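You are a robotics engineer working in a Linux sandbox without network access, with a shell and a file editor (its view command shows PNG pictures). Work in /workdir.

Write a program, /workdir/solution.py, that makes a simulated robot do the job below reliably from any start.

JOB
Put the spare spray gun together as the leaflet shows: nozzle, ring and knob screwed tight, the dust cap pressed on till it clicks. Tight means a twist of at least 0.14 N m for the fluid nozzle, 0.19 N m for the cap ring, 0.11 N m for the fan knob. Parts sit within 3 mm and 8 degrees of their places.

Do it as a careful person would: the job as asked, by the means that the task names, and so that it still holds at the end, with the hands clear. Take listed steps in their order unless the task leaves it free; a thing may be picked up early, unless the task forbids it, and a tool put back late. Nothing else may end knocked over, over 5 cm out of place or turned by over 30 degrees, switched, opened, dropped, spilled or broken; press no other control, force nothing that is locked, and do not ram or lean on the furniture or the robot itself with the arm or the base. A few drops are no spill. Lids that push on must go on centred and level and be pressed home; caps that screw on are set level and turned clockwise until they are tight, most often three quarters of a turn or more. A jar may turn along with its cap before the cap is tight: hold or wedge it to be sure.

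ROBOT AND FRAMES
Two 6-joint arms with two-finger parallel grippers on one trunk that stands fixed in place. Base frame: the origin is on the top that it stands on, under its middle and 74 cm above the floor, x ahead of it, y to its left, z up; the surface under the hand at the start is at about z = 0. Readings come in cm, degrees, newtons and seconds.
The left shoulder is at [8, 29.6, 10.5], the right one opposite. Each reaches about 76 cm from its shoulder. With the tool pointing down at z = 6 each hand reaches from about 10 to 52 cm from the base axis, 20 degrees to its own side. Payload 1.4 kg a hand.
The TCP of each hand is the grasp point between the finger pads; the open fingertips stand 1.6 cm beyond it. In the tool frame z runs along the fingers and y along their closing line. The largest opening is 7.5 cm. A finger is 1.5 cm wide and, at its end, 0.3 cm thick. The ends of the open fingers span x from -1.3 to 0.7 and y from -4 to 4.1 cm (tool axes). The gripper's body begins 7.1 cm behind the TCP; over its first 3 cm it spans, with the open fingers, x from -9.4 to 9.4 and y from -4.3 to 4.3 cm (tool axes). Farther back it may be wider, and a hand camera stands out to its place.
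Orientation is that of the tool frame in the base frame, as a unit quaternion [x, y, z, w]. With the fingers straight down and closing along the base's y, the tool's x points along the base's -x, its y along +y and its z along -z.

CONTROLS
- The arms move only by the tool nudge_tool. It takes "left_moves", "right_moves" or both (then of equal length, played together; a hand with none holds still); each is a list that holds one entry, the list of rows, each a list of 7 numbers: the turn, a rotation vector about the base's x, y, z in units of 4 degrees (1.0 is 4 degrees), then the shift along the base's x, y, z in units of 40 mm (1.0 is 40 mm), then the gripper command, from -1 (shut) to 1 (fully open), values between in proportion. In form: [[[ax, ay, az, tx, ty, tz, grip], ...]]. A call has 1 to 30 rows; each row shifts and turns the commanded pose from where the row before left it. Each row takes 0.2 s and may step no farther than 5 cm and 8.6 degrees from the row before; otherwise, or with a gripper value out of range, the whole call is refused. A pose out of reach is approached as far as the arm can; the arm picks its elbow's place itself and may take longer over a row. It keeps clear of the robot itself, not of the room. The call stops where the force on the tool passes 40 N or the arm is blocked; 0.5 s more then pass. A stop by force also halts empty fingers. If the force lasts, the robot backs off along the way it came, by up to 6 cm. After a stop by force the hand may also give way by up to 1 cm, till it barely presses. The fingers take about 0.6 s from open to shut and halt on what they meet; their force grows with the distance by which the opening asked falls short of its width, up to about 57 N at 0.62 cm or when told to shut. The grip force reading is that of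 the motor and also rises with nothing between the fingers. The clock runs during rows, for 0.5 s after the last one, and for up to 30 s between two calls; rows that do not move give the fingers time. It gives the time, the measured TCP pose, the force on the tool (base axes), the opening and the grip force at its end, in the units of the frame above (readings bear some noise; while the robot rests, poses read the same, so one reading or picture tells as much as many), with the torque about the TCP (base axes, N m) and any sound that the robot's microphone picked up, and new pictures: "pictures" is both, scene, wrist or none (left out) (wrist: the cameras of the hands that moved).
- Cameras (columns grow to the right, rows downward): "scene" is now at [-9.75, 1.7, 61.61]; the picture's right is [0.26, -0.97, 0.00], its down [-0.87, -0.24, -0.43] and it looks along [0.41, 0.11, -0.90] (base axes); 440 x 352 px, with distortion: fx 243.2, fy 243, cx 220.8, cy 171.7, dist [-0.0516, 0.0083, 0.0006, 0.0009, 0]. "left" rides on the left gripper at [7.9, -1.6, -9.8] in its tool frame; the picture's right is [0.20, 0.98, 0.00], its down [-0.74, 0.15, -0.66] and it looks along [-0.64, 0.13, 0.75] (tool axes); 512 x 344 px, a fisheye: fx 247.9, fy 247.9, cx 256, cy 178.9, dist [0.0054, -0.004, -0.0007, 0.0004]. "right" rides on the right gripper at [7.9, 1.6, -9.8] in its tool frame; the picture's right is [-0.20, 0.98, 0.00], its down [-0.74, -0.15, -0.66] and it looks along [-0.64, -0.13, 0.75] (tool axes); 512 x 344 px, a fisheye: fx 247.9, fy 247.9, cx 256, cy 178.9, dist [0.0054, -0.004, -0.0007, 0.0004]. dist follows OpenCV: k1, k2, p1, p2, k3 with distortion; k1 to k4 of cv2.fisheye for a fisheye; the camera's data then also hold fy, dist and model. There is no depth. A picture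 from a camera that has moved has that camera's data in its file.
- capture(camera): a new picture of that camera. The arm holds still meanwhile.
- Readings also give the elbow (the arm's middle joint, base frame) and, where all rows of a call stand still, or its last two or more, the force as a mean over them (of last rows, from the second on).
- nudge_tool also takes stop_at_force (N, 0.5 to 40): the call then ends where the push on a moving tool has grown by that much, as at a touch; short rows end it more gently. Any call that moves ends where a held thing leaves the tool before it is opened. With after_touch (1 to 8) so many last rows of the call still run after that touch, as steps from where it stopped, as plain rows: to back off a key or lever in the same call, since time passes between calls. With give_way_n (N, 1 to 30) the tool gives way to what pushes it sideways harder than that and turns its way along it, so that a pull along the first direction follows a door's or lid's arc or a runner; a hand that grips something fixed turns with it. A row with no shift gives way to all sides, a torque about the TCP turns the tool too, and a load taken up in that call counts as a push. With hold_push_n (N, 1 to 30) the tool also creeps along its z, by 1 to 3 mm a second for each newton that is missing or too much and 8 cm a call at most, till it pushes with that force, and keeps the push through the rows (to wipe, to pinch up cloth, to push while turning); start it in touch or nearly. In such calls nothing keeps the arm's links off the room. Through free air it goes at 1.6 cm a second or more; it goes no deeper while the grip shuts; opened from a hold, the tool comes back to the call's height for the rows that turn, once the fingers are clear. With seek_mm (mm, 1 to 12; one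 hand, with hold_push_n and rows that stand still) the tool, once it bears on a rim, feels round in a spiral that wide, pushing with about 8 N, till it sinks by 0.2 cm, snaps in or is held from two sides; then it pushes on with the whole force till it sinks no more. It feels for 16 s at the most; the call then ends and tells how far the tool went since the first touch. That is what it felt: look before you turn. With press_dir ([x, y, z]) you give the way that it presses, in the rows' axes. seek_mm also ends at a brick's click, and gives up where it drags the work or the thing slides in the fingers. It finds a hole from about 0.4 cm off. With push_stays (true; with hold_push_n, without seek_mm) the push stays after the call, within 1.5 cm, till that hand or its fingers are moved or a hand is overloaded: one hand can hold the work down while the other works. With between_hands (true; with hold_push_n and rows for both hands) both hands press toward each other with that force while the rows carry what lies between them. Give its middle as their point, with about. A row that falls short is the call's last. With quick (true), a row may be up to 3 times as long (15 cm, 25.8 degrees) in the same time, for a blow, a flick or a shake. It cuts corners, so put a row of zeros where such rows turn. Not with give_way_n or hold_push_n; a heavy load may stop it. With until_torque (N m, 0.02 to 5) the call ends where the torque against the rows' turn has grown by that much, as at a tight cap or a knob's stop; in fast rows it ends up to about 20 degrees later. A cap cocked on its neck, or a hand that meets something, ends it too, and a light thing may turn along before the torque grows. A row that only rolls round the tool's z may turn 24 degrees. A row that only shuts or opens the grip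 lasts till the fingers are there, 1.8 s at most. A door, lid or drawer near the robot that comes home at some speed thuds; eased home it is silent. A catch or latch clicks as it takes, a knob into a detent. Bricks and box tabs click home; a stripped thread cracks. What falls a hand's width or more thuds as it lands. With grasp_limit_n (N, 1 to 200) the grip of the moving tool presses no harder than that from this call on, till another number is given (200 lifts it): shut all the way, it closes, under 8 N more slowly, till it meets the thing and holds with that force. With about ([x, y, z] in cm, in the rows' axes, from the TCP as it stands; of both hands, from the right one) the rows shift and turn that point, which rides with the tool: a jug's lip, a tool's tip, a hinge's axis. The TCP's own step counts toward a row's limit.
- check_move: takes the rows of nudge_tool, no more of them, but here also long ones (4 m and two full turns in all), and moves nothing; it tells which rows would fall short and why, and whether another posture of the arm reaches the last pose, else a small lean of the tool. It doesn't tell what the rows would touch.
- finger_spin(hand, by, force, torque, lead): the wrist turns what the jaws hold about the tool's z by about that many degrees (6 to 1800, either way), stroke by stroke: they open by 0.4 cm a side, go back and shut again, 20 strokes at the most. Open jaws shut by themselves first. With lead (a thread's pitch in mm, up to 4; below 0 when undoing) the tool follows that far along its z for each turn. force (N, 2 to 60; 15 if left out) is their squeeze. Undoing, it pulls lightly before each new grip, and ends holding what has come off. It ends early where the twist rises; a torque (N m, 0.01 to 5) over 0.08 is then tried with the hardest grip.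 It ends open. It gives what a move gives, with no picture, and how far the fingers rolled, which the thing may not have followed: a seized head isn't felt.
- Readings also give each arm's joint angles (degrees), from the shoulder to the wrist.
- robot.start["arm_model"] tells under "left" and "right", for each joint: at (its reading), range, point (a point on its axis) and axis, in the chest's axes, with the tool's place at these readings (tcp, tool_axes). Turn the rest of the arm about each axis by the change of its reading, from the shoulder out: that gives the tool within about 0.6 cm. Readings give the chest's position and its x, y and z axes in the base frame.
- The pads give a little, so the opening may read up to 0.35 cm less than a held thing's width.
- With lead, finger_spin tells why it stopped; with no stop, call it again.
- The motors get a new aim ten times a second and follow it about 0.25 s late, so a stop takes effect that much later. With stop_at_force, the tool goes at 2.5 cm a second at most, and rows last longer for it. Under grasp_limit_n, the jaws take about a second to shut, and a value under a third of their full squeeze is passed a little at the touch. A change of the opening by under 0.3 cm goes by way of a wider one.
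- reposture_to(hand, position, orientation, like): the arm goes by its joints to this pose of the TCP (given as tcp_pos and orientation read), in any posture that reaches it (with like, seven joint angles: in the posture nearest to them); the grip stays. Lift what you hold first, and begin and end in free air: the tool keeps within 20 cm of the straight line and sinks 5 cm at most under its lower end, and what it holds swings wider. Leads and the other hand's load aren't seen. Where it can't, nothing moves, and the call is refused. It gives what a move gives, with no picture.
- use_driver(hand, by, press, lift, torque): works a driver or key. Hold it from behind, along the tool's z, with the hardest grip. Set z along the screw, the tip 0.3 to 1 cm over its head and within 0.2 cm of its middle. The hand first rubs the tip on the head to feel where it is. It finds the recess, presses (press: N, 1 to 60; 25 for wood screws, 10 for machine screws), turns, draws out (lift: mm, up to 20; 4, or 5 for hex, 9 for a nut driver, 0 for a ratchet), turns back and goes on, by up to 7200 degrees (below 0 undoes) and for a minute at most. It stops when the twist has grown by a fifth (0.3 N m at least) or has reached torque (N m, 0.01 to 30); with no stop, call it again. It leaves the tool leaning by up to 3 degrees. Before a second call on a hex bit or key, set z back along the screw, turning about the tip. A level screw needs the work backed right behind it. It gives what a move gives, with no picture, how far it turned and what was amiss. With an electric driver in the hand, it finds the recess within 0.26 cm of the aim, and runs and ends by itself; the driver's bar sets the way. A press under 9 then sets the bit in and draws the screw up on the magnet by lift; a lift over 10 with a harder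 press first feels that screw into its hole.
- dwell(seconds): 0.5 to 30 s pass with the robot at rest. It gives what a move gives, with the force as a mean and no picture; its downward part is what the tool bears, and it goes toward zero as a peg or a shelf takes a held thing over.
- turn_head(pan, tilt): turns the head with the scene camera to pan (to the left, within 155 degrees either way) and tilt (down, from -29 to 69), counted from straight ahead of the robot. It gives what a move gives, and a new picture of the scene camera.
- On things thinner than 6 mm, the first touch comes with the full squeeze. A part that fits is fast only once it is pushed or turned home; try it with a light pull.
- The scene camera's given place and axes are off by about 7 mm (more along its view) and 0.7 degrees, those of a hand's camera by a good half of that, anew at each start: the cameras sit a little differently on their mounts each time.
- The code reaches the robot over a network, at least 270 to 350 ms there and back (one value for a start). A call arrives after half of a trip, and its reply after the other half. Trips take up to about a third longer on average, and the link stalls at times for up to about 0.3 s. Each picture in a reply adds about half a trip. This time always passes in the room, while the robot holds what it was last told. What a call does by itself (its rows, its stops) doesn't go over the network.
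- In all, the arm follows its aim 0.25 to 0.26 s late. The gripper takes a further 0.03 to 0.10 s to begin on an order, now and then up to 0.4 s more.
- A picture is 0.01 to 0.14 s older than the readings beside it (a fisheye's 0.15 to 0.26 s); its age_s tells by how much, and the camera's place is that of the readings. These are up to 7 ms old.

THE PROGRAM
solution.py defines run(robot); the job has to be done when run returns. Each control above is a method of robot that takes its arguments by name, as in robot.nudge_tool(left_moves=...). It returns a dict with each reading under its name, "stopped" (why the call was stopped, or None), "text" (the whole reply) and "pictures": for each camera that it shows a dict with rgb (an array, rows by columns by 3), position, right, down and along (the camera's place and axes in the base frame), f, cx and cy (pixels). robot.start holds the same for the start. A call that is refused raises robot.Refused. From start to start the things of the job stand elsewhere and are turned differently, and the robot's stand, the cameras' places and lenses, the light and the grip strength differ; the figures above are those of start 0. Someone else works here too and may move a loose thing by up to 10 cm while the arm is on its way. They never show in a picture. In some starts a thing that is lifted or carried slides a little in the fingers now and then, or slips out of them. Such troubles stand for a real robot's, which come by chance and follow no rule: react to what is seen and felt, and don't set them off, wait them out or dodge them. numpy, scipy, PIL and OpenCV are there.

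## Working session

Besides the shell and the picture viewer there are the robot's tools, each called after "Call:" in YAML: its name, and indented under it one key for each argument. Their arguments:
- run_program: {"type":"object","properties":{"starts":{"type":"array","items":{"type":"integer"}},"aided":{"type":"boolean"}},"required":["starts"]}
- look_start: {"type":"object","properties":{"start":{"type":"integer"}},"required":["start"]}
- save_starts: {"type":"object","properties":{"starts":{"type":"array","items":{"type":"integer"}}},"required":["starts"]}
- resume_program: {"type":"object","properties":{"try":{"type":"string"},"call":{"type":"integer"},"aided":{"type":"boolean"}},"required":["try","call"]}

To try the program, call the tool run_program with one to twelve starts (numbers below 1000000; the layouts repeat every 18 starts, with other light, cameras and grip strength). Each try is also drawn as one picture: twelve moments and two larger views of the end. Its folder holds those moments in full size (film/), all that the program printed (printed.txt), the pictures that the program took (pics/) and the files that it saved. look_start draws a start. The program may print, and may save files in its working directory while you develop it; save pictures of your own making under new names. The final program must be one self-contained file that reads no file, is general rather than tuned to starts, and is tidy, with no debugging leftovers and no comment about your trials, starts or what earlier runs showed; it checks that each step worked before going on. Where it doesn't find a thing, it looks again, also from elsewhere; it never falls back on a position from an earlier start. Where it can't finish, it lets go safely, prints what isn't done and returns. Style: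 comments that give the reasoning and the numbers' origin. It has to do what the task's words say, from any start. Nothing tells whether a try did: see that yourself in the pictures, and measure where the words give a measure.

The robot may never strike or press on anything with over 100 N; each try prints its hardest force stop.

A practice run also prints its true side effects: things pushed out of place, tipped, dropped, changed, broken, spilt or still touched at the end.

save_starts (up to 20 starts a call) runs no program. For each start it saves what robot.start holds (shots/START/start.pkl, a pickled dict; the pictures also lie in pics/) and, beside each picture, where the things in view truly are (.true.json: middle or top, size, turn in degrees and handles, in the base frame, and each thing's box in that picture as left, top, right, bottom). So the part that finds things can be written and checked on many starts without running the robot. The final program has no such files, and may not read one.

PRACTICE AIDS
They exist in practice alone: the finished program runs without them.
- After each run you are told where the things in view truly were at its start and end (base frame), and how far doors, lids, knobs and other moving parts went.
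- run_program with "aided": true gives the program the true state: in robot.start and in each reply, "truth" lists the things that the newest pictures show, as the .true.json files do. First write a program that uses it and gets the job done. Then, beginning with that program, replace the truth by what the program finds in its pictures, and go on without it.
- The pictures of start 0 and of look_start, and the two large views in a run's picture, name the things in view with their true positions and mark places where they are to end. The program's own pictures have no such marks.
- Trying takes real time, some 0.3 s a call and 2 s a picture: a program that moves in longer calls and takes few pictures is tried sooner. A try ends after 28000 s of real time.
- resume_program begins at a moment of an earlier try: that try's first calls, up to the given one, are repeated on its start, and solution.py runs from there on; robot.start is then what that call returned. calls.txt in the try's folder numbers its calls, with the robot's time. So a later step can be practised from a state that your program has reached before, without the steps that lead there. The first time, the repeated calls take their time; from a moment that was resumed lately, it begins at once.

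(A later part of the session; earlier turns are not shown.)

```bash
cd /workdir && ls -la src tmp | head -80 && cat build.sh && cat src/a_geom.py src/b_fit.py
```

```text
src:
total 104
drwxr-xr-x 2 agent agent  4096 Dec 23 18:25 .
drwxr-xr-x 9 agent agent  4096 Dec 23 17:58 ..
-rw-r--r-- 1 agent agent  7944 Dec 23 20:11 a_geom.py
-rw-r--r-- 1 agent agent  8608 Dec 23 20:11 b_fit.py
-rw-r--r-- 1 agent agent  5168 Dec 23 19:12 c_shapes.py
-rw-r--r-- 1 agent agent  4890 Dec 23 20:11 d_parts.py
-rw-r--r-- 1 agent agent  4684 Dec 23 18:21 e_kin.py
-rw-r--r-- 1 agent agent  3199 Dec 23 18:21 f_room.py
-rw-r--r-- 1 agent agent 13760 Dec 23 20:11 g_find.py
-rw-r--r-- 1 agent agent 13705 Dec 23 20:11 h_arm.py
-rw-r--r-- 1 agent agent 10182 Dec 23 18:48 i_cell.py
-rw-r--r-- 1 agent agent  2430 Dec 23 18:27 j_plan.py

tmp:
total 122520
drwxr-xr-x 3 agent agent     4096 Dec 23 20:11 .
drwxr-xr-x 9 agent agent     4096 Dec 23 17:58 ..
-rw-r--r-- 1 agent agent    69511 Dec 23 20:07 _all.py
-rw-r--r-- 1 agent agent  1407681 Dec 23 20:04 a.png
-rw-r--r-- 1 agent agent     3411 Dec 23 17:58 arm0.py
-rw-r--r-- 1 agent agent  1925676 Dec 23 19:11 b.png
-rw-r--r-- 1 agent agent     2994 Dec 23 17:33 ba.py
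-rw-r--r-- 1 agent agent     1422 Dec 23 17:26 base.py
-rw-r--r-- 1 agent agent     1561 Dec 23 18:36 c1.py
-rw-r--r-- 1 agent agent     1833 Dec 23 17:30 cam.py
-rw-r--r-- 1 agent agent     1264 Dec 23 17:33 crop.py
-rw-r--r-- 1 agent agent     5063 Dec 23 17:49 dims.py
-rw-r--r-- 1 agent agent     1718 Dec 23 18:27 dry.py
-rw-r--r-- 1 agent agent     2415 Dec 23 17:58 expA.py
-rw-r--r-- 1 agent agent     8280 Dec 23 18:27 expB.py
-rw-r--r-- 1 agent agent    11056 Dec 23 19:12 expC.py
-rw-r--r-- 1 agent agent     1229 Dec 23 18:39 f1.py
-rw-r--r-- 1 agent agent     2381 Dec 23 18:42 f2.py
-rw-r--r-- 1 agent agent     1896 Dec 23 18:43 f3.py
-rw-r--r-- 1 agent agent     1516 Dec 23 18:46 f4.py
-rw-r--r-- 1 agent agent      816 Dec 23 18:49 f5.py
-rw-r--r-- 1 agent agent 26300469 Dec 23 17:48 g1.pkl
-rw-r--r-- 1 agent agent      593 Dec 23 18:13 gp.pkl
-rw-r--r-- 1 agent agent   472244 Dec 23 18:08 k1.pkl
-rw-r--r-- 1 agent agent     1937 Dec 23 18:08 k1.py
-rw-r--r-- 1 agent agent      918 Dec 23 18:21 k10.py
-rw-r--r-- 1 agent agent   931987 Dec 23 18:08 k2.pkl
-rw-r--r-- 1 agent agent      723 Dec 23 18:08 k2.py
-rw-r--r-- 1 agent agent     3197 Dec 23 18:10 k3.py
-rw-r--r-- 1 agent agent     1759 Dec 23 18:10 k4.py
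-rw-r--r-- 1 agent agent     2815 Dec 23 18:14 k5.py
-rw-r--r-- 1 agent agent      875 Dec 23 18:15 k6.py
-rw-r--r-- 1 agent agent      710 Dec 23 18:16 k7.py
-rw-r--r-- 1 agent agent     1199 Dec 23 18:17 k8.py
-rw-r--r-- 1 agent agent      693 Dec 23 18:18 k9.py
-rw-r--r-- 1 agent agent  2512762 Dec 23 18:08 k_0_left.png
-rw-r--r-- 1 agent agent   909770 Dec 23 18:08 k_0_right.png
-rw-r--r-- 1 agent agent  1629363 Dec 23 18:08 k_10_left.png
-rw-r--r-- 1 agent agent  2547036 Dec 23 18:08 k_10_right.png
-rw-r--r-- 1 agent agent   933649 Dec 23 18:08 k_17_left.png
-rw-r--r-- 1 agent agent  2739853 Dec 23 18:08 k_17_right.png
-rw-r--r-- 1 agent agent  2354454 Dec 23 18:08 k_2_left.png
-rw-r--r-- 1 agent agent  2320867 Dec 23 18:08 k_2_right.png
-rw-r--r-- 1 agent agent  2322297 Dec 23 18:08 k_7_left.png
-rw-r--r-- 1 agent agent  2142653 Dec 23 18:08 k_7_right.png
-rw-r--r-- 1 agent agent  2320589 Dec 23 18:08 k_9_left.png
-rw-r--r-- 1 agent agent  2358761 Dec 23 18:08 k_9_right.png
-rw-r--r-- 1 agent agent     1494 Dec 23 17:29 kin.py
-rw-r--r-- 1 agent agent      920 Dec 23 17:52 leaf.txt
-rw-r--r-- 1 agent agent      710 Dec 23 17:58 logged.py
-rw-r--r-- 1 agent agent  2088610 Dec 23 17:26 m0.png
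-rw-r--r-- 1 agent agent  2093939 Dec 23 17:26 m1.png
-rw-r--r-- 1 agent agent      659 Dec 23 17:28 mo.py
-rw-r--r-- 1 agent agent      656 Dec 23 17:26 mont.py
-rw-r--r-- 1 agent agent     2419 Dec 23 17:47 o.txt
-rw-r--r-- 1 agent agent     1631 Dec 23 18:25 p1.py
-rw-r--r-- 1 agent agent      617 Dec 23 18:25 p2.py
-rw-r--r-- 1 agent agent      462 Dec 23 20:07 p3.py
-rw-r--r-- 1 agent agent      912 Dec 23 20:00 r1.py
-rw-r--r-- 1 agent agent      704 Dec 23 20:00 r2.py
-rw-r--r-- 1 agent agent     1683 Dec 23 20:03 r3.py
-rw-r--r-- 1 agent agent     1303 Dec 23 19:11 s1.py
-rw-r--r-- 1 agent agent     1604 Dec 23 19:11 s2.py
#!/bin/bash
# usage: build.sh [extra files]
cd /workdir; cat src/[a-y]_*.py "$@" > solution.py; python -m py_compile solution.py && wc -l solution.py
from functools import lru_cache

import cv2
import numpy as np
from scipy.sparse.csgraph import dijkstra
from scipy.spatial import ConvexHull
from scipy.spatial.distance import cdist
from scipy.spatial.transform import Rotation

X, Y, Z = np.eye(3)


# ---------------------------------------------------------------- poses (4 x 4, cm)

def vec(*values):
    return np.array(values, float)


def unit(v):
    return v / (np.linalg.norm(v, axis=-1, keepdims=True) + 1e-12)


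def turn(rotvec_deg):
    return Rotation.from_rotvec(rotvec_deg, degrees=True).as_matrix()


def rotvec(R):
    return Rotation.from_matrix(R[:3, :3]).as_rotvec(degrees=True)


def pose(p=(0, 0, 0), R=np.eye(3)):
    T = np.eye(4)
    T[:3, :3], T[:3, 3] = R, p
    return T


def inv(T):
    return pose(-T[:3, :3].T @ T[:3, 3], T[:3, :3].T)


def apply(T, points):
    return np.asarray(points, float) @ T[:3, :3].T + T[:3, 3]


def shifted(T, d):
    return pose(T[:3, 3] + d, T[:3, :3])


def about(point, rotvec_deg):
    """The motion that turns everything about a point."""
    R = turn(rotvec_deg)
    return pose(point - R @ point, R)


def bearing(v):
    return np.degrees(np.arctan2(v[1], v[0]))


def wrap(angle, period=360.0):
    return (angle + period / 2) % period - period / 2


def angle_between(a, b):
    return np.degrees(np.arccos(np.clip(unit(a) @ unit(b), -1, 1)))


def swing(a, b):
    """The shortest rotation vector that takes direction a to b."""
    return unit(np.cross(a, b)) * angle_between(a, b)


# ---------------------------------------------------------------- pictures

class Picture:
    """One picture with its lens. T is the camera's pose as the robot reads it."""

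    def __init__(self, data):
        u, _, v = np.linalg.svd(np.array([data["right"], data["down"], data["along"]], float).T)
        self.T = pose(data["position"], u @ v)
        self.f = vec(data["f"], data.get("fy", data["f"]))
        self.c = vec(data["cx"], data["cy"])
        self.k = np.array(data["dist"], float)
        self.fisheye = data["model"] == "fisheye"
        self.rgb = np.ascontiguousarray(data["rgb"]).astype(np.float32)
        self.size = vec(*self.rgb.shape[1::-1])

    def project(self, points):
        """Pixels of points that are given in the camera's frame."""
        x, y, z = np.moveaxis(points, -1, 0)
        k = self.k
        if self.fisheye:
            r = np.hypot(x, y) + 1e-12
            t = np.arctan2(r, z)
            s = np.minimum(t * t, 2.0)
            g = t * (1 + s * (k[0] + s * (k[1] + s * (k[2] + s * k[3])))) / r
            return np.stack([x * g, y * g], -1) * self.f + self.c
        x, y = x / np.maximum(z, 1e-3), y / np.maximum(z, 1e-3)
        s = np.minimum(x * x + y * y, 3.0)
        g = 1 + s * (k[0] + s * (k[1] + s * k[4]))
        return np.stack([x * g + 2 * k[2] * x * y + k[3] * (s + 2 * x * x),
                         y * g + k[2] * (s + 2 * y * y) + 2 * k[3] * x * y], -1) * self.f + self.c

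    def rays(self, pixels):
        """Unit rays in the camera's frame: the projection, undone step by step."""
        goal = (np.asarray(pixels, float) - self.c) / self.f
        m = goal.copy()
        for _ in range(3 if self.fisheye else 8):
            r = np.linalg.norm(m, axis=-1, keepdims=True) + 1e-12
            ray = (np.concatenate([m * np.sin(r) / r, np.cos(r)], -1) if self.fisheye
                   else unit(np.concatenate([m, np.ones_like(r)], -1)))
            m = m + goal - (self.project(ray) - self.c) / self.f
        return ray

    def inside(self, pixels, border=3):
        """The fisheye's round frame lies 262 px from the picture's middle."""
        ok = np.all((pixels > border) & (pixels < self.size - 1 - border), -1)
        return ok & (np.linalg.norm(pixels - self.c, axis=-1) < 255) if self.fisheye else ok

    def sample(self, pixels, image=None):
        image = self.rgb if image is None else image
        grid = pixels.reshape(-1, pixels.shape[-2] if pixels.ndim > 2 else 1, 2).astype(np.float32)
        values = cv2.remap(image, grid, None, cv2.INTER_CUBIC, borderMode=cv2.BORDER_REPLICATE)
        return values.reshape(pixels.shape[:-1] + image.shape[2:])


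# ---------------------------------------------------------------- shapes

class Solid:
    """A convex piece of one material. Its outline is traced unless it only hides things."""

    def __init__(self, points, material, traced=True):
        hull = ConvexHull(points)
        self.points = np.asarray(points, float)[hull.vertices]
        self.planes = np.unique(hull.equations.round(5), axis=0)
        self.middle = self.points.mean(0)
        self.radius = np.linalg.norm(self.points - self.middle, axis=1).max()
        self.material, self.traced = material, traced

    def depth(self, eye, rays):
        """How far each ray from the eye goes till it enters; infinite where it misses."""
        out = np.full(len(rays), np.inf)
        near = np.linalg.norm(np.cross(rays, self.middle - eye), axis=1) < self.radius
        if near.any():
            slope = rays[near] @ self.planes[:, :3].T
            t = -(self.planes[:, :3] @ eye + self.planes[:, 3]) / np.where(np.abs(slope) < 1e-9, 1e-9, slope)
            enter = np.where(slope < -1e-9, t, -np.inf).max(1)
            leave = np.where(slope < -1e-9, np.inf, t).min(1)
            out[near] = np.where((enter < leave) & (enter > 0), enter, np.inf)
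        return out

    def outline(self, eye):
        """The corners of the silhouette as the eye sees it, in their order."""
        w = unit(self.middle - eye)
        u = unit(np.cross(w, X if abs(w[0]) < 0.8 else Y))
        d = self.points - eye
        flat = np.stack([d @ u, d @ np.cross(w, u)], -1) / np.maximum(d @ w, 1e-3)[:, None]
        return self.points[cv2.convexHull((1000 * flat).astype(np.float32), returnPoints=False)[:, 0]]


class Mark:
    """A closed line on a flat face: the rim of a hole or of a label."""

    def __init__(self, points, normal, material):
        self.points, self.normal, self.material = np.asarray(points, float), np.asarray(normal, float), material
        self.middle = self.points.mean(0)

    def faces(self, eye):
        return unit(eye - self.middle) @ self.normal > 0.2


def circle(radius, z, n=40, at=(0, 0)):
    a = np.arange(n) * 2 * np.pi / n
    return np.stack([at[0] + radius * np.cos(a), at[1] + radius * np.sin(a), np.full(n, z)], -1)


def lathe(profile, material, n=40, at=(0, 0), traced=True):
    """A turned piece from its (radius, height) corners."""
    return Solid(np.vstack([circle(r, z, n, at) for r, z in profile]), material, traced)


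def block(xs, ys, zs, material, bevel=0.0, traced=True):
    """A box whose edges are rounded with the given radius."""
    round_ = np.unique(unit(vec(*np.ndindex(3, 3, 3))[1:]).round(6), axis=0) if bevel else np.zeros((1, 3))
    low, high = np.array([xs, ys, zs], float).T
    corners = [np.where(side, high - bevel, low + bevel) + bevel * round_ * np.where(side, 1, -1)
               for side in np.ndindex(2, 2, 2)]
    return Solid(np.vstack(corners), material, traced)


def box(xs, ys, zs, frame=np.eye(4)):
    """An obstacle: its pose, its half sizes, and a radius that is added sideways."""
    low, high = np.array([xs, ys, zs], float).T
    return frame @ pose((low + high) / 2), (high - low) / 2, 0.0


def pillar(radius, zs, at=(0, 0)):
    return pose((at[0], at[1], np.mean(zs))), vec(0, 0, (zs[1] - zs[0]) / 2), radius


def first_hit(scene, rays):
    """Depth, and piece, that each ray meets first. A scene lists (pieces, pose in the camera's frame)."""
    depth, hit = np.full(len(rays), np.inf), np.full(len(rays), None)
    for pieces, T in scene:
        eye, local = inv(T)[:3, 3], rays @ T[:3, :3]
        for piece in pieces:
            if isinstance(piece, Solid):
                d = piece.depth(eye, local)
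                hit[d < depth] = piece
                depth = np.minimum(depth, d)
    return depth, hit


# ---------------------------------------------------------------- fitting shapes to edges

class Contour:
    """Points along the visible edges of a shape, with their outward normals in the picture."""

    def __init__(self, picture, pieces, T, others=(), spacing=2.5):
        eye = inv(T)[:3, 3]
        points, tangents, owners = [np.zeros((0, 3))], [np.zeros((0, 3))], []
        for piece in pieces:
            if isinstance(piece, Solid):
                if not piece.traced:
                    continue
                corners = piece.outline(eye)
            elif piece.faces(eye):
                corners = piece.points
            else:
                continue
            corners = np.vstack([corners, corners[:1]])
            rays = unit(corners - eye)
            along = np.r_[0, np.cumsum(np.linalg.norm(np.diff(rays, axis=0), axis=1))] * picture.f[0]
            at = np.arange(0.5, max(along[-1] // spacing, 16)) * along[-1] / max(along[-1] // spacing, 16)
            i = np.searchsorted(along, at) - 1
            step = corners[i + 1] - corners[i]
            points.append(corners[i] + step * ((at - along[i]) / (along[i + 1] - along[i]))[:, None])
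            outward = np.cross(rays[0], rays[1]) @ (piece.middle - eye) < 0
            tangents.append(unit(step) * (1 if outward else -1))
            owners += [piece] * len(at)
        points, tangents, owners = np.vstack(points), np.vstack(tangents), np.array(owners, object)
        seen = apply(T, points)
        pixels = picture.project(seen)
        t = unit(picture.project(apply(T, points + 0.01 * tangents)) - pixels)
        normals = np.stack([-t[:, 1], t[:, 0]], -1)
        # An edge counts where its own piece shows just inside it, and other material just outside.
        scene = [(pieces, T), *others]
        distance = np.linalg.norm(seen, axis=1)
        inner_depth, inner = first_hit(scene, picture.rays(pixels - 0.8 * normals))
        outer_depth, outer = first_hit(scene, picture.rays(pixels + 1.8 * normals))
        keep = picture.inside(pixels)
        for i, piece in enumerate(owners):
            if isinstance(piece, Solid):
                keep[i] &= inner[i] is piece and outer_depth[i] > distance[i] - 0.6
                keep[i] &= outer[i] is None or outer[i].material != piece.material
            else:
                keep[i] &= min(inner_depth[i], outer_depth[i]) > distance[i] - 0.6
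        self.points, self.pixels, self.normals = points[keep], pixels[keep], normals[keep]
        self.owners = owners[keep]
        self.materials = np.array([piece.material for piece in self.owners], str)


def edges_along(picture, contour, reach):
    """The four strongest colour steps within reach of each point: offsets (px) and strengths (0 to 1)."""
    steps = np.arange(-reach - 1.5, reach + 1.51, 0.5)
    n = contour.normals[:, None]
    line = contour.pixels[:, None] + steps[:, None] * n
    colours = sum(picture.sample(line + side * n[..., ::-1] * (1, -1)) for side in (-0.9, 0, 0.9)) / 3
    # Steps are judged against the local brightness, so that shade does not hide an edge.
    slope = np.linalg.norm(colours[:, 3:] + colours[:, 2:-1] - colours[:, 1:-2] - colours[:, :-3], axis=-1) / 2
    a, b, c = slope[:, :-2], slope[:, 1:-1], slope[:, 2:]
    offset = (steps[2:-3] + 0.25) + 0.25 * (a - c) / np.minimum(a - 2 * b + c, -1e-6)
    level = b / (9 + 0.04 * colours[:, 2:-3].mean(-1))
    strength = np.where((b > a) & (b >= c), level ** 2 / (1 + level ** 2), 0)
    strength *= np.minimum(1, 1.8 * b / (b.max(1, keepdims=True) + 1e-6)) ** 0.5
    best = np.argsort(-strength, axis=1)[:, :4]
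    return np.take_along_axis(offset, best, 1), np.take_along_axis(strength, best, 1)


def match_edges(offsets, strengths, expected, width):
    """For each point the likeliest edge near its expected offset, and how much to trust it."""
    likely = strengths * np.exp(-0.5 * ((offsets - expected[:, None]) / width) ** 2)
    pick = likely.argmax(1)[:, None]
    top = np.take_along_axis(likely, pick, 1)[:, 0]
    trust = top * top / (likely.sum(1) + 0.08) / (top + 0.25)
    return np.take_along_axis(offsets, pick, 1)[:, 0], trust


def pixel_jacobian(picture, contour, T, pivot):
    """Pixels along each normal for a shift (cm) and a turn (degrees) about the pivot, in the shape's axes."""
    seen = apply(T, contour.points)
    by_shift = np.stack([((picture.project(seen + 0.01 * T[:3, i]) - contour.pixels) * contour.normals).sum(1)
                         for i in range(3)], -1) / 0.01
    return np.hstack([by_shift, np.radians(np.cross(contour.points - pivot, by_shift))])


def moved(T, step, pivot):
    return T @ pose(step[:3]) @ about(pivot, step[3:])


def difference(T0, T, pivot):
    D = inv(T0) @ T
    return np.r_[apply(D, pivot) - pivot, rotvec(D)]


def turned_spread(axes, spread):
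    """The covariance of shifts and turns whose spreads are given along these axes (columns)."""
    both = np.kron(np.eye(2), axes)
    return both @ np.diag(np.square(spread)) @ both.T


class Fit:
    """The pose of a shape in a picture that best lays its edges on the picture's.

    spread: how far the pose may be from the prior (three shifts in cm, three turns in degrees).
    support: the share of the outline that lies on an edge; cov: the uncertainty that remains."""

    def __init__(self, picture, pieces, prior, spread, others=(), pivot=(0, 0, 0), start=None, reach=6):
        pivot = np.asarray(pivot, float)
        spread = np.asarray(spread, float)
        stiffness = np.linalg.inv(spread) if spread.ndim == 2 else np.diag(1 / spread ** 2)
        self.T = prior if start is None else start
        self.support, self.count, self.cov = 0.0, 0, np.linalg.inv(stiffness)
        for reach, widths in ((reach, np.geomspace(reach / 2, 1.2, 6)), (3, (1.2, 1, 0.8)), (2, (0.8, 0.7, 0.7))):
            self.contour = Contour(picture, pieces, self.T, others)
            if len(self.contour.points) < 8:
                self.support = 0.0
                return
            offsets, strengths = edges_along(picture, self.contour, reach)
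            J = pixel_jacobian(picture, self.contour, self.T, pivot)
            off, step = difference(prior, self.T, pivot), np.zeros(6)
            for width in np.repeat(widths, 2):
                found, trust = match_edges(offsets, strengths, J @ step, width)
                # Neighbouring points err alike, so each counts as if it were good to 1 px only.
                H = (J.T * trust) @ J + stiffness
                step = np.linalg.solve(H, J.T @ (trust * found) - stiffness @ off)
            self.T = moved(self.T, step, pivot)
        self.errors, self.trust = found - J @ step, trust
        self.support, self.count, self.cov = float(np.mean(np.minimum(trust / 0.5, 1))), len(trust), np.linalg.inv(H)

    @property
    def evidence(self):
        """Points on an edge speak for a pose, and points off one twice as much against it."""
        return self.count * (self.support - 2 / 3)


def slide_to_edges(picture, pieces, T, others=(), reach=24, likeness=None):
    """The pose turned about the camera to where the outline meets most edges: a start for Fit.

    likeness maps a material to a picture of how well each pixel suits it."""
    contour = Contour(picture, pieces, T, others, spacing=3.5)
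    if len(contour.points) < 8:
        return T
    soft = cv2.GaussianBlur(picture.rgb, (0, 0), 1.0)
    scale = 9 + 0.04 * soft.mean(-1, keepdims=True)
    gx, gy = (cv2.Sobel(soft, cv2.CV_32F, *d, ksize=3) / 4 / scale for d in ((1, 0), (0, 1)))
    pad = reach + 4
    side = 2 * reach + 1
    gx, gy = (np.pad(g, ((pad, pad), (pad, pad), (0, 0))) for g in (gx, gy))
    likeness = {name: np.pad(image, pad) for name, image in (likeness or {}).items()}
    score = np.zeros((side, side))

    def window(image, pixel):
        u, v = np.rint(pixel).astype(int) + 4
        return image[v:v + side, u:u + side]

    for pixel, n, material in zip(contour.pixels, contour.normals, contour.materials):
        level = ((window(gx, pixel) * n[0] + window(gy, pixel) * n[1]) ** 2).sum(-1)
        score += level / (1 + level)
        if material in likeness:
            score += window(likeness[material], pixel - 2.5 * n) - window(likeness[material], pixel + 2.5 * n)
    shifts = np.moveaxis(np.mgrid[-reach:reach + 1, -reach:reach + 1], 0, -1)[..., ::-1]
    score *= 1 - 0.1 * (shifts ** 2).sum(-1) / reach ** 2
    shift = shifts[np.unravel_index(score.argmax(), score.shape)]
    middle = contour.pixels.mean(0)
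    return pose(R=turn(swing(picture.rays(middle), picture.rays(middle + shift)))) @ T
```

```bash
cd /workdir && cat src/c_shapes.py src/d_parts.py src/e_kin.py src/f_room.py
```

```text
# ---------------------------------------------------------------- the hand

def nominal_mount(side):
    """The hand camera's pose in the tool's frame, as the robot's description gives it."""
    s = 1 if side == "left" else -1
    right, along = unit(vec(0.203 * s, 0.979, 0)), unit(vec(-0.643, 0.1333 * s, 0.754))
    down = unit(np.cross(along, right))
    return pose((7.88, -1.6 * s, -9.77), np.array([np.cross(down, along), down, along]).T)


@lru_cache
def fingers(gap):
    """The two blades in the tool's frame; sizes are from their outlines in the hand cameras."""
    pieces = []
    for side in (1, -1):
        def section(z, front, back, inner, outer, back_outer):
            return [(x, side * (gap / 2 + y), z)
                    for x, y in ((front, inner), (front, outer), (back, inner), (back, back_outer))]
        tip = section(1.6, 0.4, -0.62, 0.03, 0.16, 0.16) + section(1.3, 0.7, -0.84, 0.03, 0.2, 0.17)
        bend = section(-1.17, 0.7, -2.66, 0.0, 0.62, 0.3)
        root = section(-4.3, 0.7, -4.96, 0.15, 1.84, 0.6)
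        pieces += [Solid(tip + bend, "finger"), Solid(bend + root, "finger")]
    return pieces + [block((-9.4, 1), (-7, 7), (-10, -3.8), "finger", traced=False)]


TIP_BALLS = 12


def hand_balls(gap, camera):
    """Balls (x, y, z, radius) that cover the blades, tips first, the slides, the motor and the camera on its rod."""
    blade = [(0.2, 0.1, 1.3, 0.3), (-0.5, 0.1, 1.2, 0.3), (0.2, 0.2, 0, 0.45), (-1.3, 0.2, 0, 0.45),
             (0.1, 0.4, -1.5, 0.6), (-2.3, 0.3, -1.5, 0.6), (0, 0.8, -3, 0.8), (-3.3, 0.6, -3, 0.8),
             (-0.2, 1.2, -5, 1.2), (-2.6, 1.2, -5, 1.2), (-5, 1, -5, 1.2),
             (-0.4, 1.2, -7, 1.4), (-3, 1.2, -7, 1.4), (-5.8, 1.2, -7, 1.4), (-8.6, 0.8, -7, 1.3)]
    balls = [(x, side * (gap / 2 + y), z, r) for x, y, z, r in blade for side in (1, -1)]
    balls += [(x, y, -8.6, 1.9) for x in (-8, -5.5, -3, -0.6) for y in (-2.7, 0, 2.7)]
    balls += [(-4.4, 0, z, 3.3) for z in (-12, -15, -18)] + [(-8.4, 0, -11, 1.8)]
    balls += [(x, camera[1], -11.5, 0.9) for x in (1, 3, 5, 7)]
    return np.array(balls + [(*(camera + (1.0, 0, -1.1)), 2.3)])


# ---------------------------------------------------------------- the gun and the leaflet

# The gun's frame: z up its axis from the table, x away from the labels, the FAN arm along -y.
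# All sizes were measured by fitting these shapes to hand-camera pictures from many sides.
HEAD_TOP, POST_TOP, NEEDLE_TOP = 15.2, 17.2, 18.3
STUD, ARM_TOP, STUD_TOP = vec(0, -6.62, 0), 12.0, 13.2


def label(x, ys, zs):
    return Mark([(x, ys[0], zs[0]), (x, ys[1], zs[0]), (x, ys[1], zs[1]), (x, ys[0], zs[1])], -X, "label")


GUN = [block((-4.5, 4.5), (-6, 6), (0, 0.65), "iron", 0.08),
       block((-3.2, 3.2), (-3.4, 3.4), (0, 4.75), "iron", 0.4),
       lathe([(2.08, 4.7), (2.08, 7.8)], "black"),
       block((-2.61, 2.61), (-2.61, 2.61), (7.8, 13.2), "brass", 0.28),
       lathe([(1.89, 13.2), (1.89, HEAD_TOP)], "steel"),
       lathe([(0.46, HEAD_TOP), (0.46, POST_TOP)], "steel", 16),
       lathe([(0.1, POST_TOP), (0.1, NEEDLE_TOP)], "steel", 8, traced=False),
       block((-1.4, 1.4), (-8.05, -2.3), (9.2, ARM_TOP), "steel", 0.2),
       lathe([(0.32, ARM_TOP), (0.32, STUD_TOP)], "steel", 12, at=STUD),
       block((2.6, 4.2), (-1.9, 1.9), (9, 12.5), "pipes", traced=False),
       label(-2.63, (-2, 2), (9.9, 11.08))]
GUN_ROOM = [box((-4.5, 4.5), (-6, 6), (0, 1)), box((-3.5, 3.5), (-3.5, 3.5), (0, 4.8)), pillar(2.2, (4, 8)),
            box((-2.7, 4.4), (-2.7, 2.7), (7.8, 13.2)), box((-1.5, 1.5), (-8.1, 0), (9.2, ARM_TOP)),
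            pillar(0.35, (ARM_TOP, STUD_TOP), STUD), pillar(1.9, (13, HEAD_TOP)), pillar(0.5, (15, NEEDLE_TOP))]

# The leaflet's frame: x along its lower edge, y toward its back. The sheet is 42 x 30 cm and leans
# by 30 degrees on a foot. Its print, from dark (#) to blank (.), is what the search looks for.
LEAFLET = Solid([(x, y, z) for x in (-21, 21) for y, z in ((-9.65, 0), (5.5, 26.5), (6, 26.5), (9.65, 0))], "paper")
LEAFLET_ROOM = [box((-21, 21), (0, 30.6), (-0.4, 0), pose((0, -9.65, 0), turn(X * 60))),
                box((-21, 21), (-1, 9.7), (0, 14))]
LEAFLET_PRINT = (
    ".+.+++.++..+.+++.++..++.++................",
    ".+++.+++++.+++++++...+++++................",
    ".+.......#....+#+#.....+.#....+++#....+#+.",
    ".+.......+...+++++...+...+...+++++...++#+.",
    "...+#+....................................",
    "...###++..................................",
    "...###++...+##......+.......#+......##....",
    "..+####.....+.......+.......+.......#+....",
    ".+######...+++.....+##......++......++....",
    "...++++...++#+++...+##+....+##+....+#++...",
    ".........++++++++.+++++++.+++++....++++++.",
    ".#....##+#....##+#....##+........+++.+++..",
    ".+...++++....+++.+...+.+...+#+............",
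    ".................+.........+##............",
    "...+#+......++...+..+......###+#+######+..",
    "...###+....+##...#..#+.....###+#+#####+#+.",
    "...+##......#+...++.+.....+####..######+..",
    "...+##+....+##...+++++...+######..........",
    "..+#+++++..+##+..+++++....+++##...........",
    "+++++++++.++++++++++.+++++++++++++++++++++",
)


# ---------------------------------------------------------------- the parts

class Part:
    """A part to fit. Its frame has z up its axis from the middle of its underside.

    Gripping. width: what the fingers close on; squeeze (N); tip: how far over the underside the fingertips
    end; waist: the height of the middle of the band that can be gripped.
    Heights of its underside on the gun. clear: above all that it has to pass; mouth: where the fit gets narrow;
    rest: where lowering it ends; seat: where it has to end; axis: where on the gun it goes.
    period: the turn after which it looks the same; turns and tight (N m): its thread; peg: its height in store."""

    def __init__(self, name, colour, pieces, width, squeeze, tip, waist, clear, mouth, rest, seat,
                 axis=np.zeros(3), period=0, turns=0, tight=0.0, peg=0.0):
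        self.name, self.colour, self.pieces = name, colour, pieces
        self.width, self.squeeze, self.tip, self.waist = width, squeeze, tip, waist
        self.clear, self.mouth, self.rest, self.seat, self.axis = clear, mouth, rest, seat, axis
        self.period, self.turns, self.tight, self.peg = period, turns, tight, peg
        self.points = np.vstack([piece.points for piece in pieces])
        self.radius, self.height = np.hypot(*self.points[:, :2].T).max(), self.points[:, 2].max()
        self.middle = Z * self.height / 2
        self.room = [pillar(self.radius, (0, self.height))]

    def lowest(self, T):
        return apply(T, self.points)[:, 2].min()

    def resting(self, R, spot):
        """The pose in which it is turned by R, has its middle over the spot, and touches the spot's level."""
        T = pose(-R @ self.middle, R)
        return shifted(T, spot - Z * self.lowest(T))

    def falls(self):
        """The leans (degrees) in which it can come to lie after a fall. The air cap's flange props it up."""
        return {BAFFLE: [0], SEAL: [0], NOZZLE: [0, 90], AIR_CAP: [0, 98]}.get(self, [0, 90, 180])


def lean_of(T):
    return angle_between(T[:3, 2], Z)


def drum(radius, low, high, material, chamfer=0.04):
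    return lathe([(radius - 0.03, low), (radius, low + 0.03), (radius, high - chamfer), (radius - chamfer, high)],
                 material)


def hole(radius, z):
    """A hole in the top, or at z = 0 in the underside."""
    return Mark(circle(radius, z, 20), Z if z else -Z, "hole")


def hexagon(flats, low, high, material):
    """Two of its flats face along x."""
    return Solid(np.vstack([circle(flats / np.sqrt(3), z, 6) for z in (low, high)]) @ turn(Z * 30), material)


# The shapes are fitted to close pictures, and the heights on the gun follow from them. The seal's rest is
# where the fingertips, which reach under it, meet the baffle; it drops the last bit.
BAFFLE = Part("air baffle", "blue", [drum(1.75, 0, 0.8, "blue"), hole(0.52, 0.8)],
              width=3.5, squeeze=20, tip=-0.1, waist=0.4,
              clear=NEEDLE_TOP, mouth=POST_TOP, rest=HEAD_TOP, seat=HEAD_TOP, peg=1.8)
SEAL = Part("nozzle seal", "white", [drum(1.0, 0, 0.4, "white"), hole(0.53, 0.4)],
            width=2.0, squeeze=12, tip=-0.25, waist=0.2,
            clear=NEEDLE_TOP, mouth=POST_TOP, rest=16.3, seat=16.0, peg=1.8)
NOZZLE = Part("fluid nozzle", "grey",
              [hexagon(1.9, 0, 1.02, "grey"), lathe([(0.93, 1.02), (0.31, 2.2)], "grey", 20),
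               Mark(circle(0.93, 1.02, 20), Z, "seam"), hole(0.17, 2.2), hole(0.55, 0)],
              width=1.9, squeeze=30, tip=0.25, waist=0.55,
              clear=NEEDLE_TOP, mouth=POST_TOP, rest=16.7, seat=16.4, period=60, turns=3, tight=0.14)
AIR_CAP = Part("air cap", "red",
               [drum(1.8, 0, 0.48, "red"), drum(1.51, 0.48, 2.55, "red", 0.1), hole(0.5, 2.55), hole(1.2, 0),
                *(block((x - 0.24, x + 0.24), (-0.36, 0.36), (2.5, 3.6), "red", 0.05) for x in (-1.1, 1.1))],
               width=3.0, squeeze=35, tip=1.0, waist=1.7,
               clear=18.6, mouth=17.4, rest=16.0, seat=16.0, period=180)
RING = Part("cap ring", "black",
            [lathe([(2.3, 0), (2.4, 0.1), (2.4, 2.6), (2.22, 2.82)], "black"), hole(1.58, 2.82), hole(1.98, 0)],
            width=4.8, squeeze=30, tip=0.8, waist=1.4,
            clear=19.6, mouth=17.3, rest=14.5, seat=14.03, turns=3, tight=0.19)
DUST_CAP = Part("dust cap", "yellow", [drum(1.85, 0, 3.45, "yellow", 0.17), hole(1.55, 0)],
                width=3.7, squeeze=45, tip=1.3, waist=1.7,
                clear=19.6, mouth=19.6, rest=17.08, seat=16.85)
KNOB = Part("fan knob", "gold",
            [drum(0.73, 0, 0.8, "gold"), lathe([(1.1, 0.78), (1.2, 0.88), (1.2, 1.9), (0.9, 2.2)], "gold"), hole(0.36, 0)],
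            width=2.4, squeeze=30, tip=0.7, waist=1.4,
            clear=STUD_TOP, mouth=STUD_TOP, rest=12.6, seat=ARM_TOP, axis=STUD, turns=6, tight=0.11)
PARTS = [BAFFLE, SEAL, NOZZLE, AIR_CAP, RING, DUST_CAP, KNOB]      # the leaflet's order


# ---------------------------------------------------------------- kinematics

def hand_axes(heading, pitch):
    """The tool's axes when it leans forward by pitch from straight down, facing that heading."""
    return turn(Z * heading) @ turn(Y * (180 - pitch))


class Chain:
    """One arm's six joints (degrees), for many postures at once."""

    JOINTS = [0, 1, 3, 4, 5, 6]     # the third entry of the robot's lists is no joint

    def __init__(self, start, side):
        model = start["arm_model"][side]
        chest = pose(start["chest position"], np.array(start["chest axes"], float).T)
        self.at = np.array(model["at"], float)[self.JOINTS]
        self.low, self.high = np.array(model["range"], float)[self.JOINTS].T
        self.points = apply(chest, model["point"])[self.JOINTS]
        self.axes = unit(np.array(model["axis"], float)[self.JOINTS] @ chest[:3, :3].T)
        u, _, v = np.linalg.svd(np.array(model["tool_axes"], float).T)
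        self.tool = chest @ pose(model["tcp"], u @ v)
        self.base = self.points[0] * (1, 1, 0)
        self.cross = np.cross(np.eye(3)[None], self.axes[:, None])

    def forward(self, q):
        """Tool poses, and each joint's point and axis."""
        a = np.radians(np.atleast_2d(q) - self.at)[..., None, None]
        turns = np.eye(3) + np.sin(a) * self.cross + (1 - np.cos(a)) * (self.cross @ self.cross)
        R, t = np.tile(np.eye(3), (len(a), 1, 1)), np.zeros((len(a), 3))
        points, axes = [], []
        for i, (point, axis) in enumerate(zip(self.points, self.axes)):
            points.append(R @ point + t)
            axes.append(R @ axis)
            R = R @ turns[:, i]
            t = points[-1] - R @ point
        T = np.tile(np.eye(4), (len(a), 1, 1))
        T[:, :3, :3], T[:, :3, 3] = R, t
        return T @ self.tool, np.stack(points, 1), np.stack(axes, 1)

    def jacobian(self, q):
        """The tool's shift (cm) and turn (degrees) for a degree of each joint."""
        T, points, axes = self.forward(q)
        return T, np.concatenate([np.radians(np.cross(axes, T[:, None, :3, 3] - points)), axes], 2).transpose(0, 2, 1)

    def inverse(self, poses, seed=None):
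        """Postures for these tool poses, and whether each was reached; the joints' ends are not heeded."""
        poses = np.asarray(poses).reshape(-1, 4, 4)
        if seed is None:
            q = np.tile(vec(0, 25, 80, 60, 90, 0), (len(poses), 1))
            wrist = poses[:, :3] @ vec(-4.4, 0, -16.5, 1)
            out = bearing((wrist - self.base).T)
            q[:, 0] = self.at[0] + self.axes[0, 2] * (out - bearing(self.points[4] - self.base))
            q[:, 5] = np.sign(self.axes[5] @ self.tool[:3, 2]) * wrap(out + 90 - bearing(poses[:, :2, 1].T))
        else:
            q = np.broadcast_to(seed, (len(poses), 6)).astype(float)
        weight = vec(1, 1, 1, 0.3, 0.3, 0.3)
        for _ in range(25):
            T, J = self.jacobian(q)
            turns = Rotation.from_matrix(poses[:, :3, :3] @ T[:, :3, :3].transpose(0, 2, 1)).as_rotvec(degrees=True)
            error = np.hstack([poses[:, :3, 3] - T[:, :3, 3], turns]) * weight
            if np.abs(error).max() < 1e-3:
                break
            J = J * weight[:, None]
            Jt = J.transpose(0, 2, 1)
            step = np.linalg.solve(Jt @ J + 1e-4 * np.eye(6), Jt @ error[..., None])[..., 0]
            q = q + step * np.minimum(1, 25 / (np.abs(step).max(1, keepdims=True) + 1e-9))
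        return q, np.abs(error).max(1) < 0.02

    def posture(self, joints, T):
        """The joints' readings (in steps of 0.1 degrees), refined by the finer reading of the tool's pose."""
        q = np.array(joints, float)[self.JOINTS]
        (model,), (J,) = self.jacobian(q)
        error = np.r_[T[:3, 3] - model[:3, 3], rotvec(T[:3, :3] @ model[:3, :3].T)]
        weighted = J.T / vec(0.006, 0.006, 0.006, 0.035, 0.035, 0.035) ** 2
        return q + np.linalg.solve(weighted @ J + np.eye(6) / 0.03 ** 2, weighted @ error)

    def links(self, q):
        """The base, upper arm, forearm and wrist as rods: (one end, other end, radius)."""
        _, p, axes = self.forward(q)
        foot = np.broadcast_to(self.base, p[:, 0].shape)
        return [(foot, p[:, 1], 5.0), (p[:, 1], p[:, 2], 4.6), (p[:, 2], p[:, 3], 5.0),
                (p[:, 4] - 4 * axes[:, 4] * np.sign(((p[:, 4] - p[:, 5]) * axes[:, 4]).sum(1))[:, None], p[:, 4], 4.0)]


def rod_distance(points, a, b):
    """Distance of points (postures x points x 3) from rods (postures x 3)."""
    d, ab = points - a[:, None], (b - a)[:, None]
    t = np.clip((d * ab).sum(-1) / (ab * ab).sum(-1), 0, 1)
    return np.linalg.norm(d - t[..., None] * ab, axis=-1)


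# ---------------------------------------------------------------- keeping clear

class Room:
    """The table and all that stands on it, as boxes and upright cylinders."""

    def __init__(self):
        self.things = {}

    def put(self, name, obstacles, T=np.eye(4)):
        self.things[name] = [(inv(T @ place), half, radius) for place, half, radius in obstacles]

    def distance(self, points, skip=()):
        points = points.astype(np.float32)
        best = np.full(points.shape[:-1], 99.0) if "table" in skip else points[..., 2].copy()
        for name, obstacles in self.things.items():
            for view, half, radius in obstacles if name not in skip else ():
                view = view.astype(np.float32)
                x, y, z = np.moveaxis(np.abs(points @ view[:3, :3].T + view[:3, 3]) - half.astype(np.float32), -1, 0)
                side = np.hypot(np.maximum(x, 0), np.maximum(y, 0)) + np.minimum(np.maximum(x, y), 0) - radius
                d = np.hypot(np.maximum(side, 0), np.maximum(z, 0)) + np.minimum(np.maximum(side, z), 0)
                best = np.minimum(best, d)
        return best


# Degrees of each joint that move the hand about as far as one row may (4 cm or 8 degrees).
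STRIDE = vec(5.5, 5.5, 6.5, 8, 8, 8)


def between(a, b, fineness=1.0):
    """Postures on the straight way from a to b, without a."""
    n = max(1, int(np.ceil(np.linalg.norm((b - a) / STRIDE) * fineness)))
    return np.linspace(a, b, n + 1)[1:]


def route(clearance, start, goal, low, high, margin):
    """The corners of a short way between two postures, or None: a roadmap whose edges are checked on demand.

    Near an end that is itself closer than the margin to something, the way only has to get no closer."""
    ends = np.array([start, goal])
    at_ends = np.minimum(clearance(ends), margin) - 0.2

    def free(postures):
        away = np.linalg.norm((postures[:, None] - ends) / STRIDE, axis=2)
        return clearance(postures) >= np.minimum((at_ends + 0.7 * np.maximum(away - 0.5, 0)).min(1), margin)

    if free(between(start, goal, 3)).all():
        return ends
    random = np.random.default_rng(0)
    for count, spread in ((200, 3), (500, 5), (900, 8)):
        along = np.clip(random.uniform(-0.3, 1.3, (count, 1)), 0, 1)
        nodes = start + along * (goal - start) + random.normal(size=(count, 6)) * STRIDE * spread * random.uniform(0.2, 1, (count, 1))
        nodes = np.clip(nodes, low + 3, high - 3)
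        nodes = np.vstack([ends, nodes[free(nodes)]])
        cost = np.linalg.norm((nodes[:, None] - nodes) / STRIDE, axis=2) + 1.5
        checked = set()
        for _ in range(count):
            lengths, before = dijkstra(cost, indices=0, return_predecessors=True)
            if np.isinf(lengths[1]):
                break
            path = [1]
            while path[0]:
                path.insert(0, before[path[0]])
            for i, j in zip(path, path[1:]):
                if (i, j) not in checked and not free(between(nodes[i], nodes[j], 3)).all():
                    cost[i, j] = cost[j, i] = 0
                    break
                checked.add((i, j))
            else:
                return nodes[path]
    return None
```

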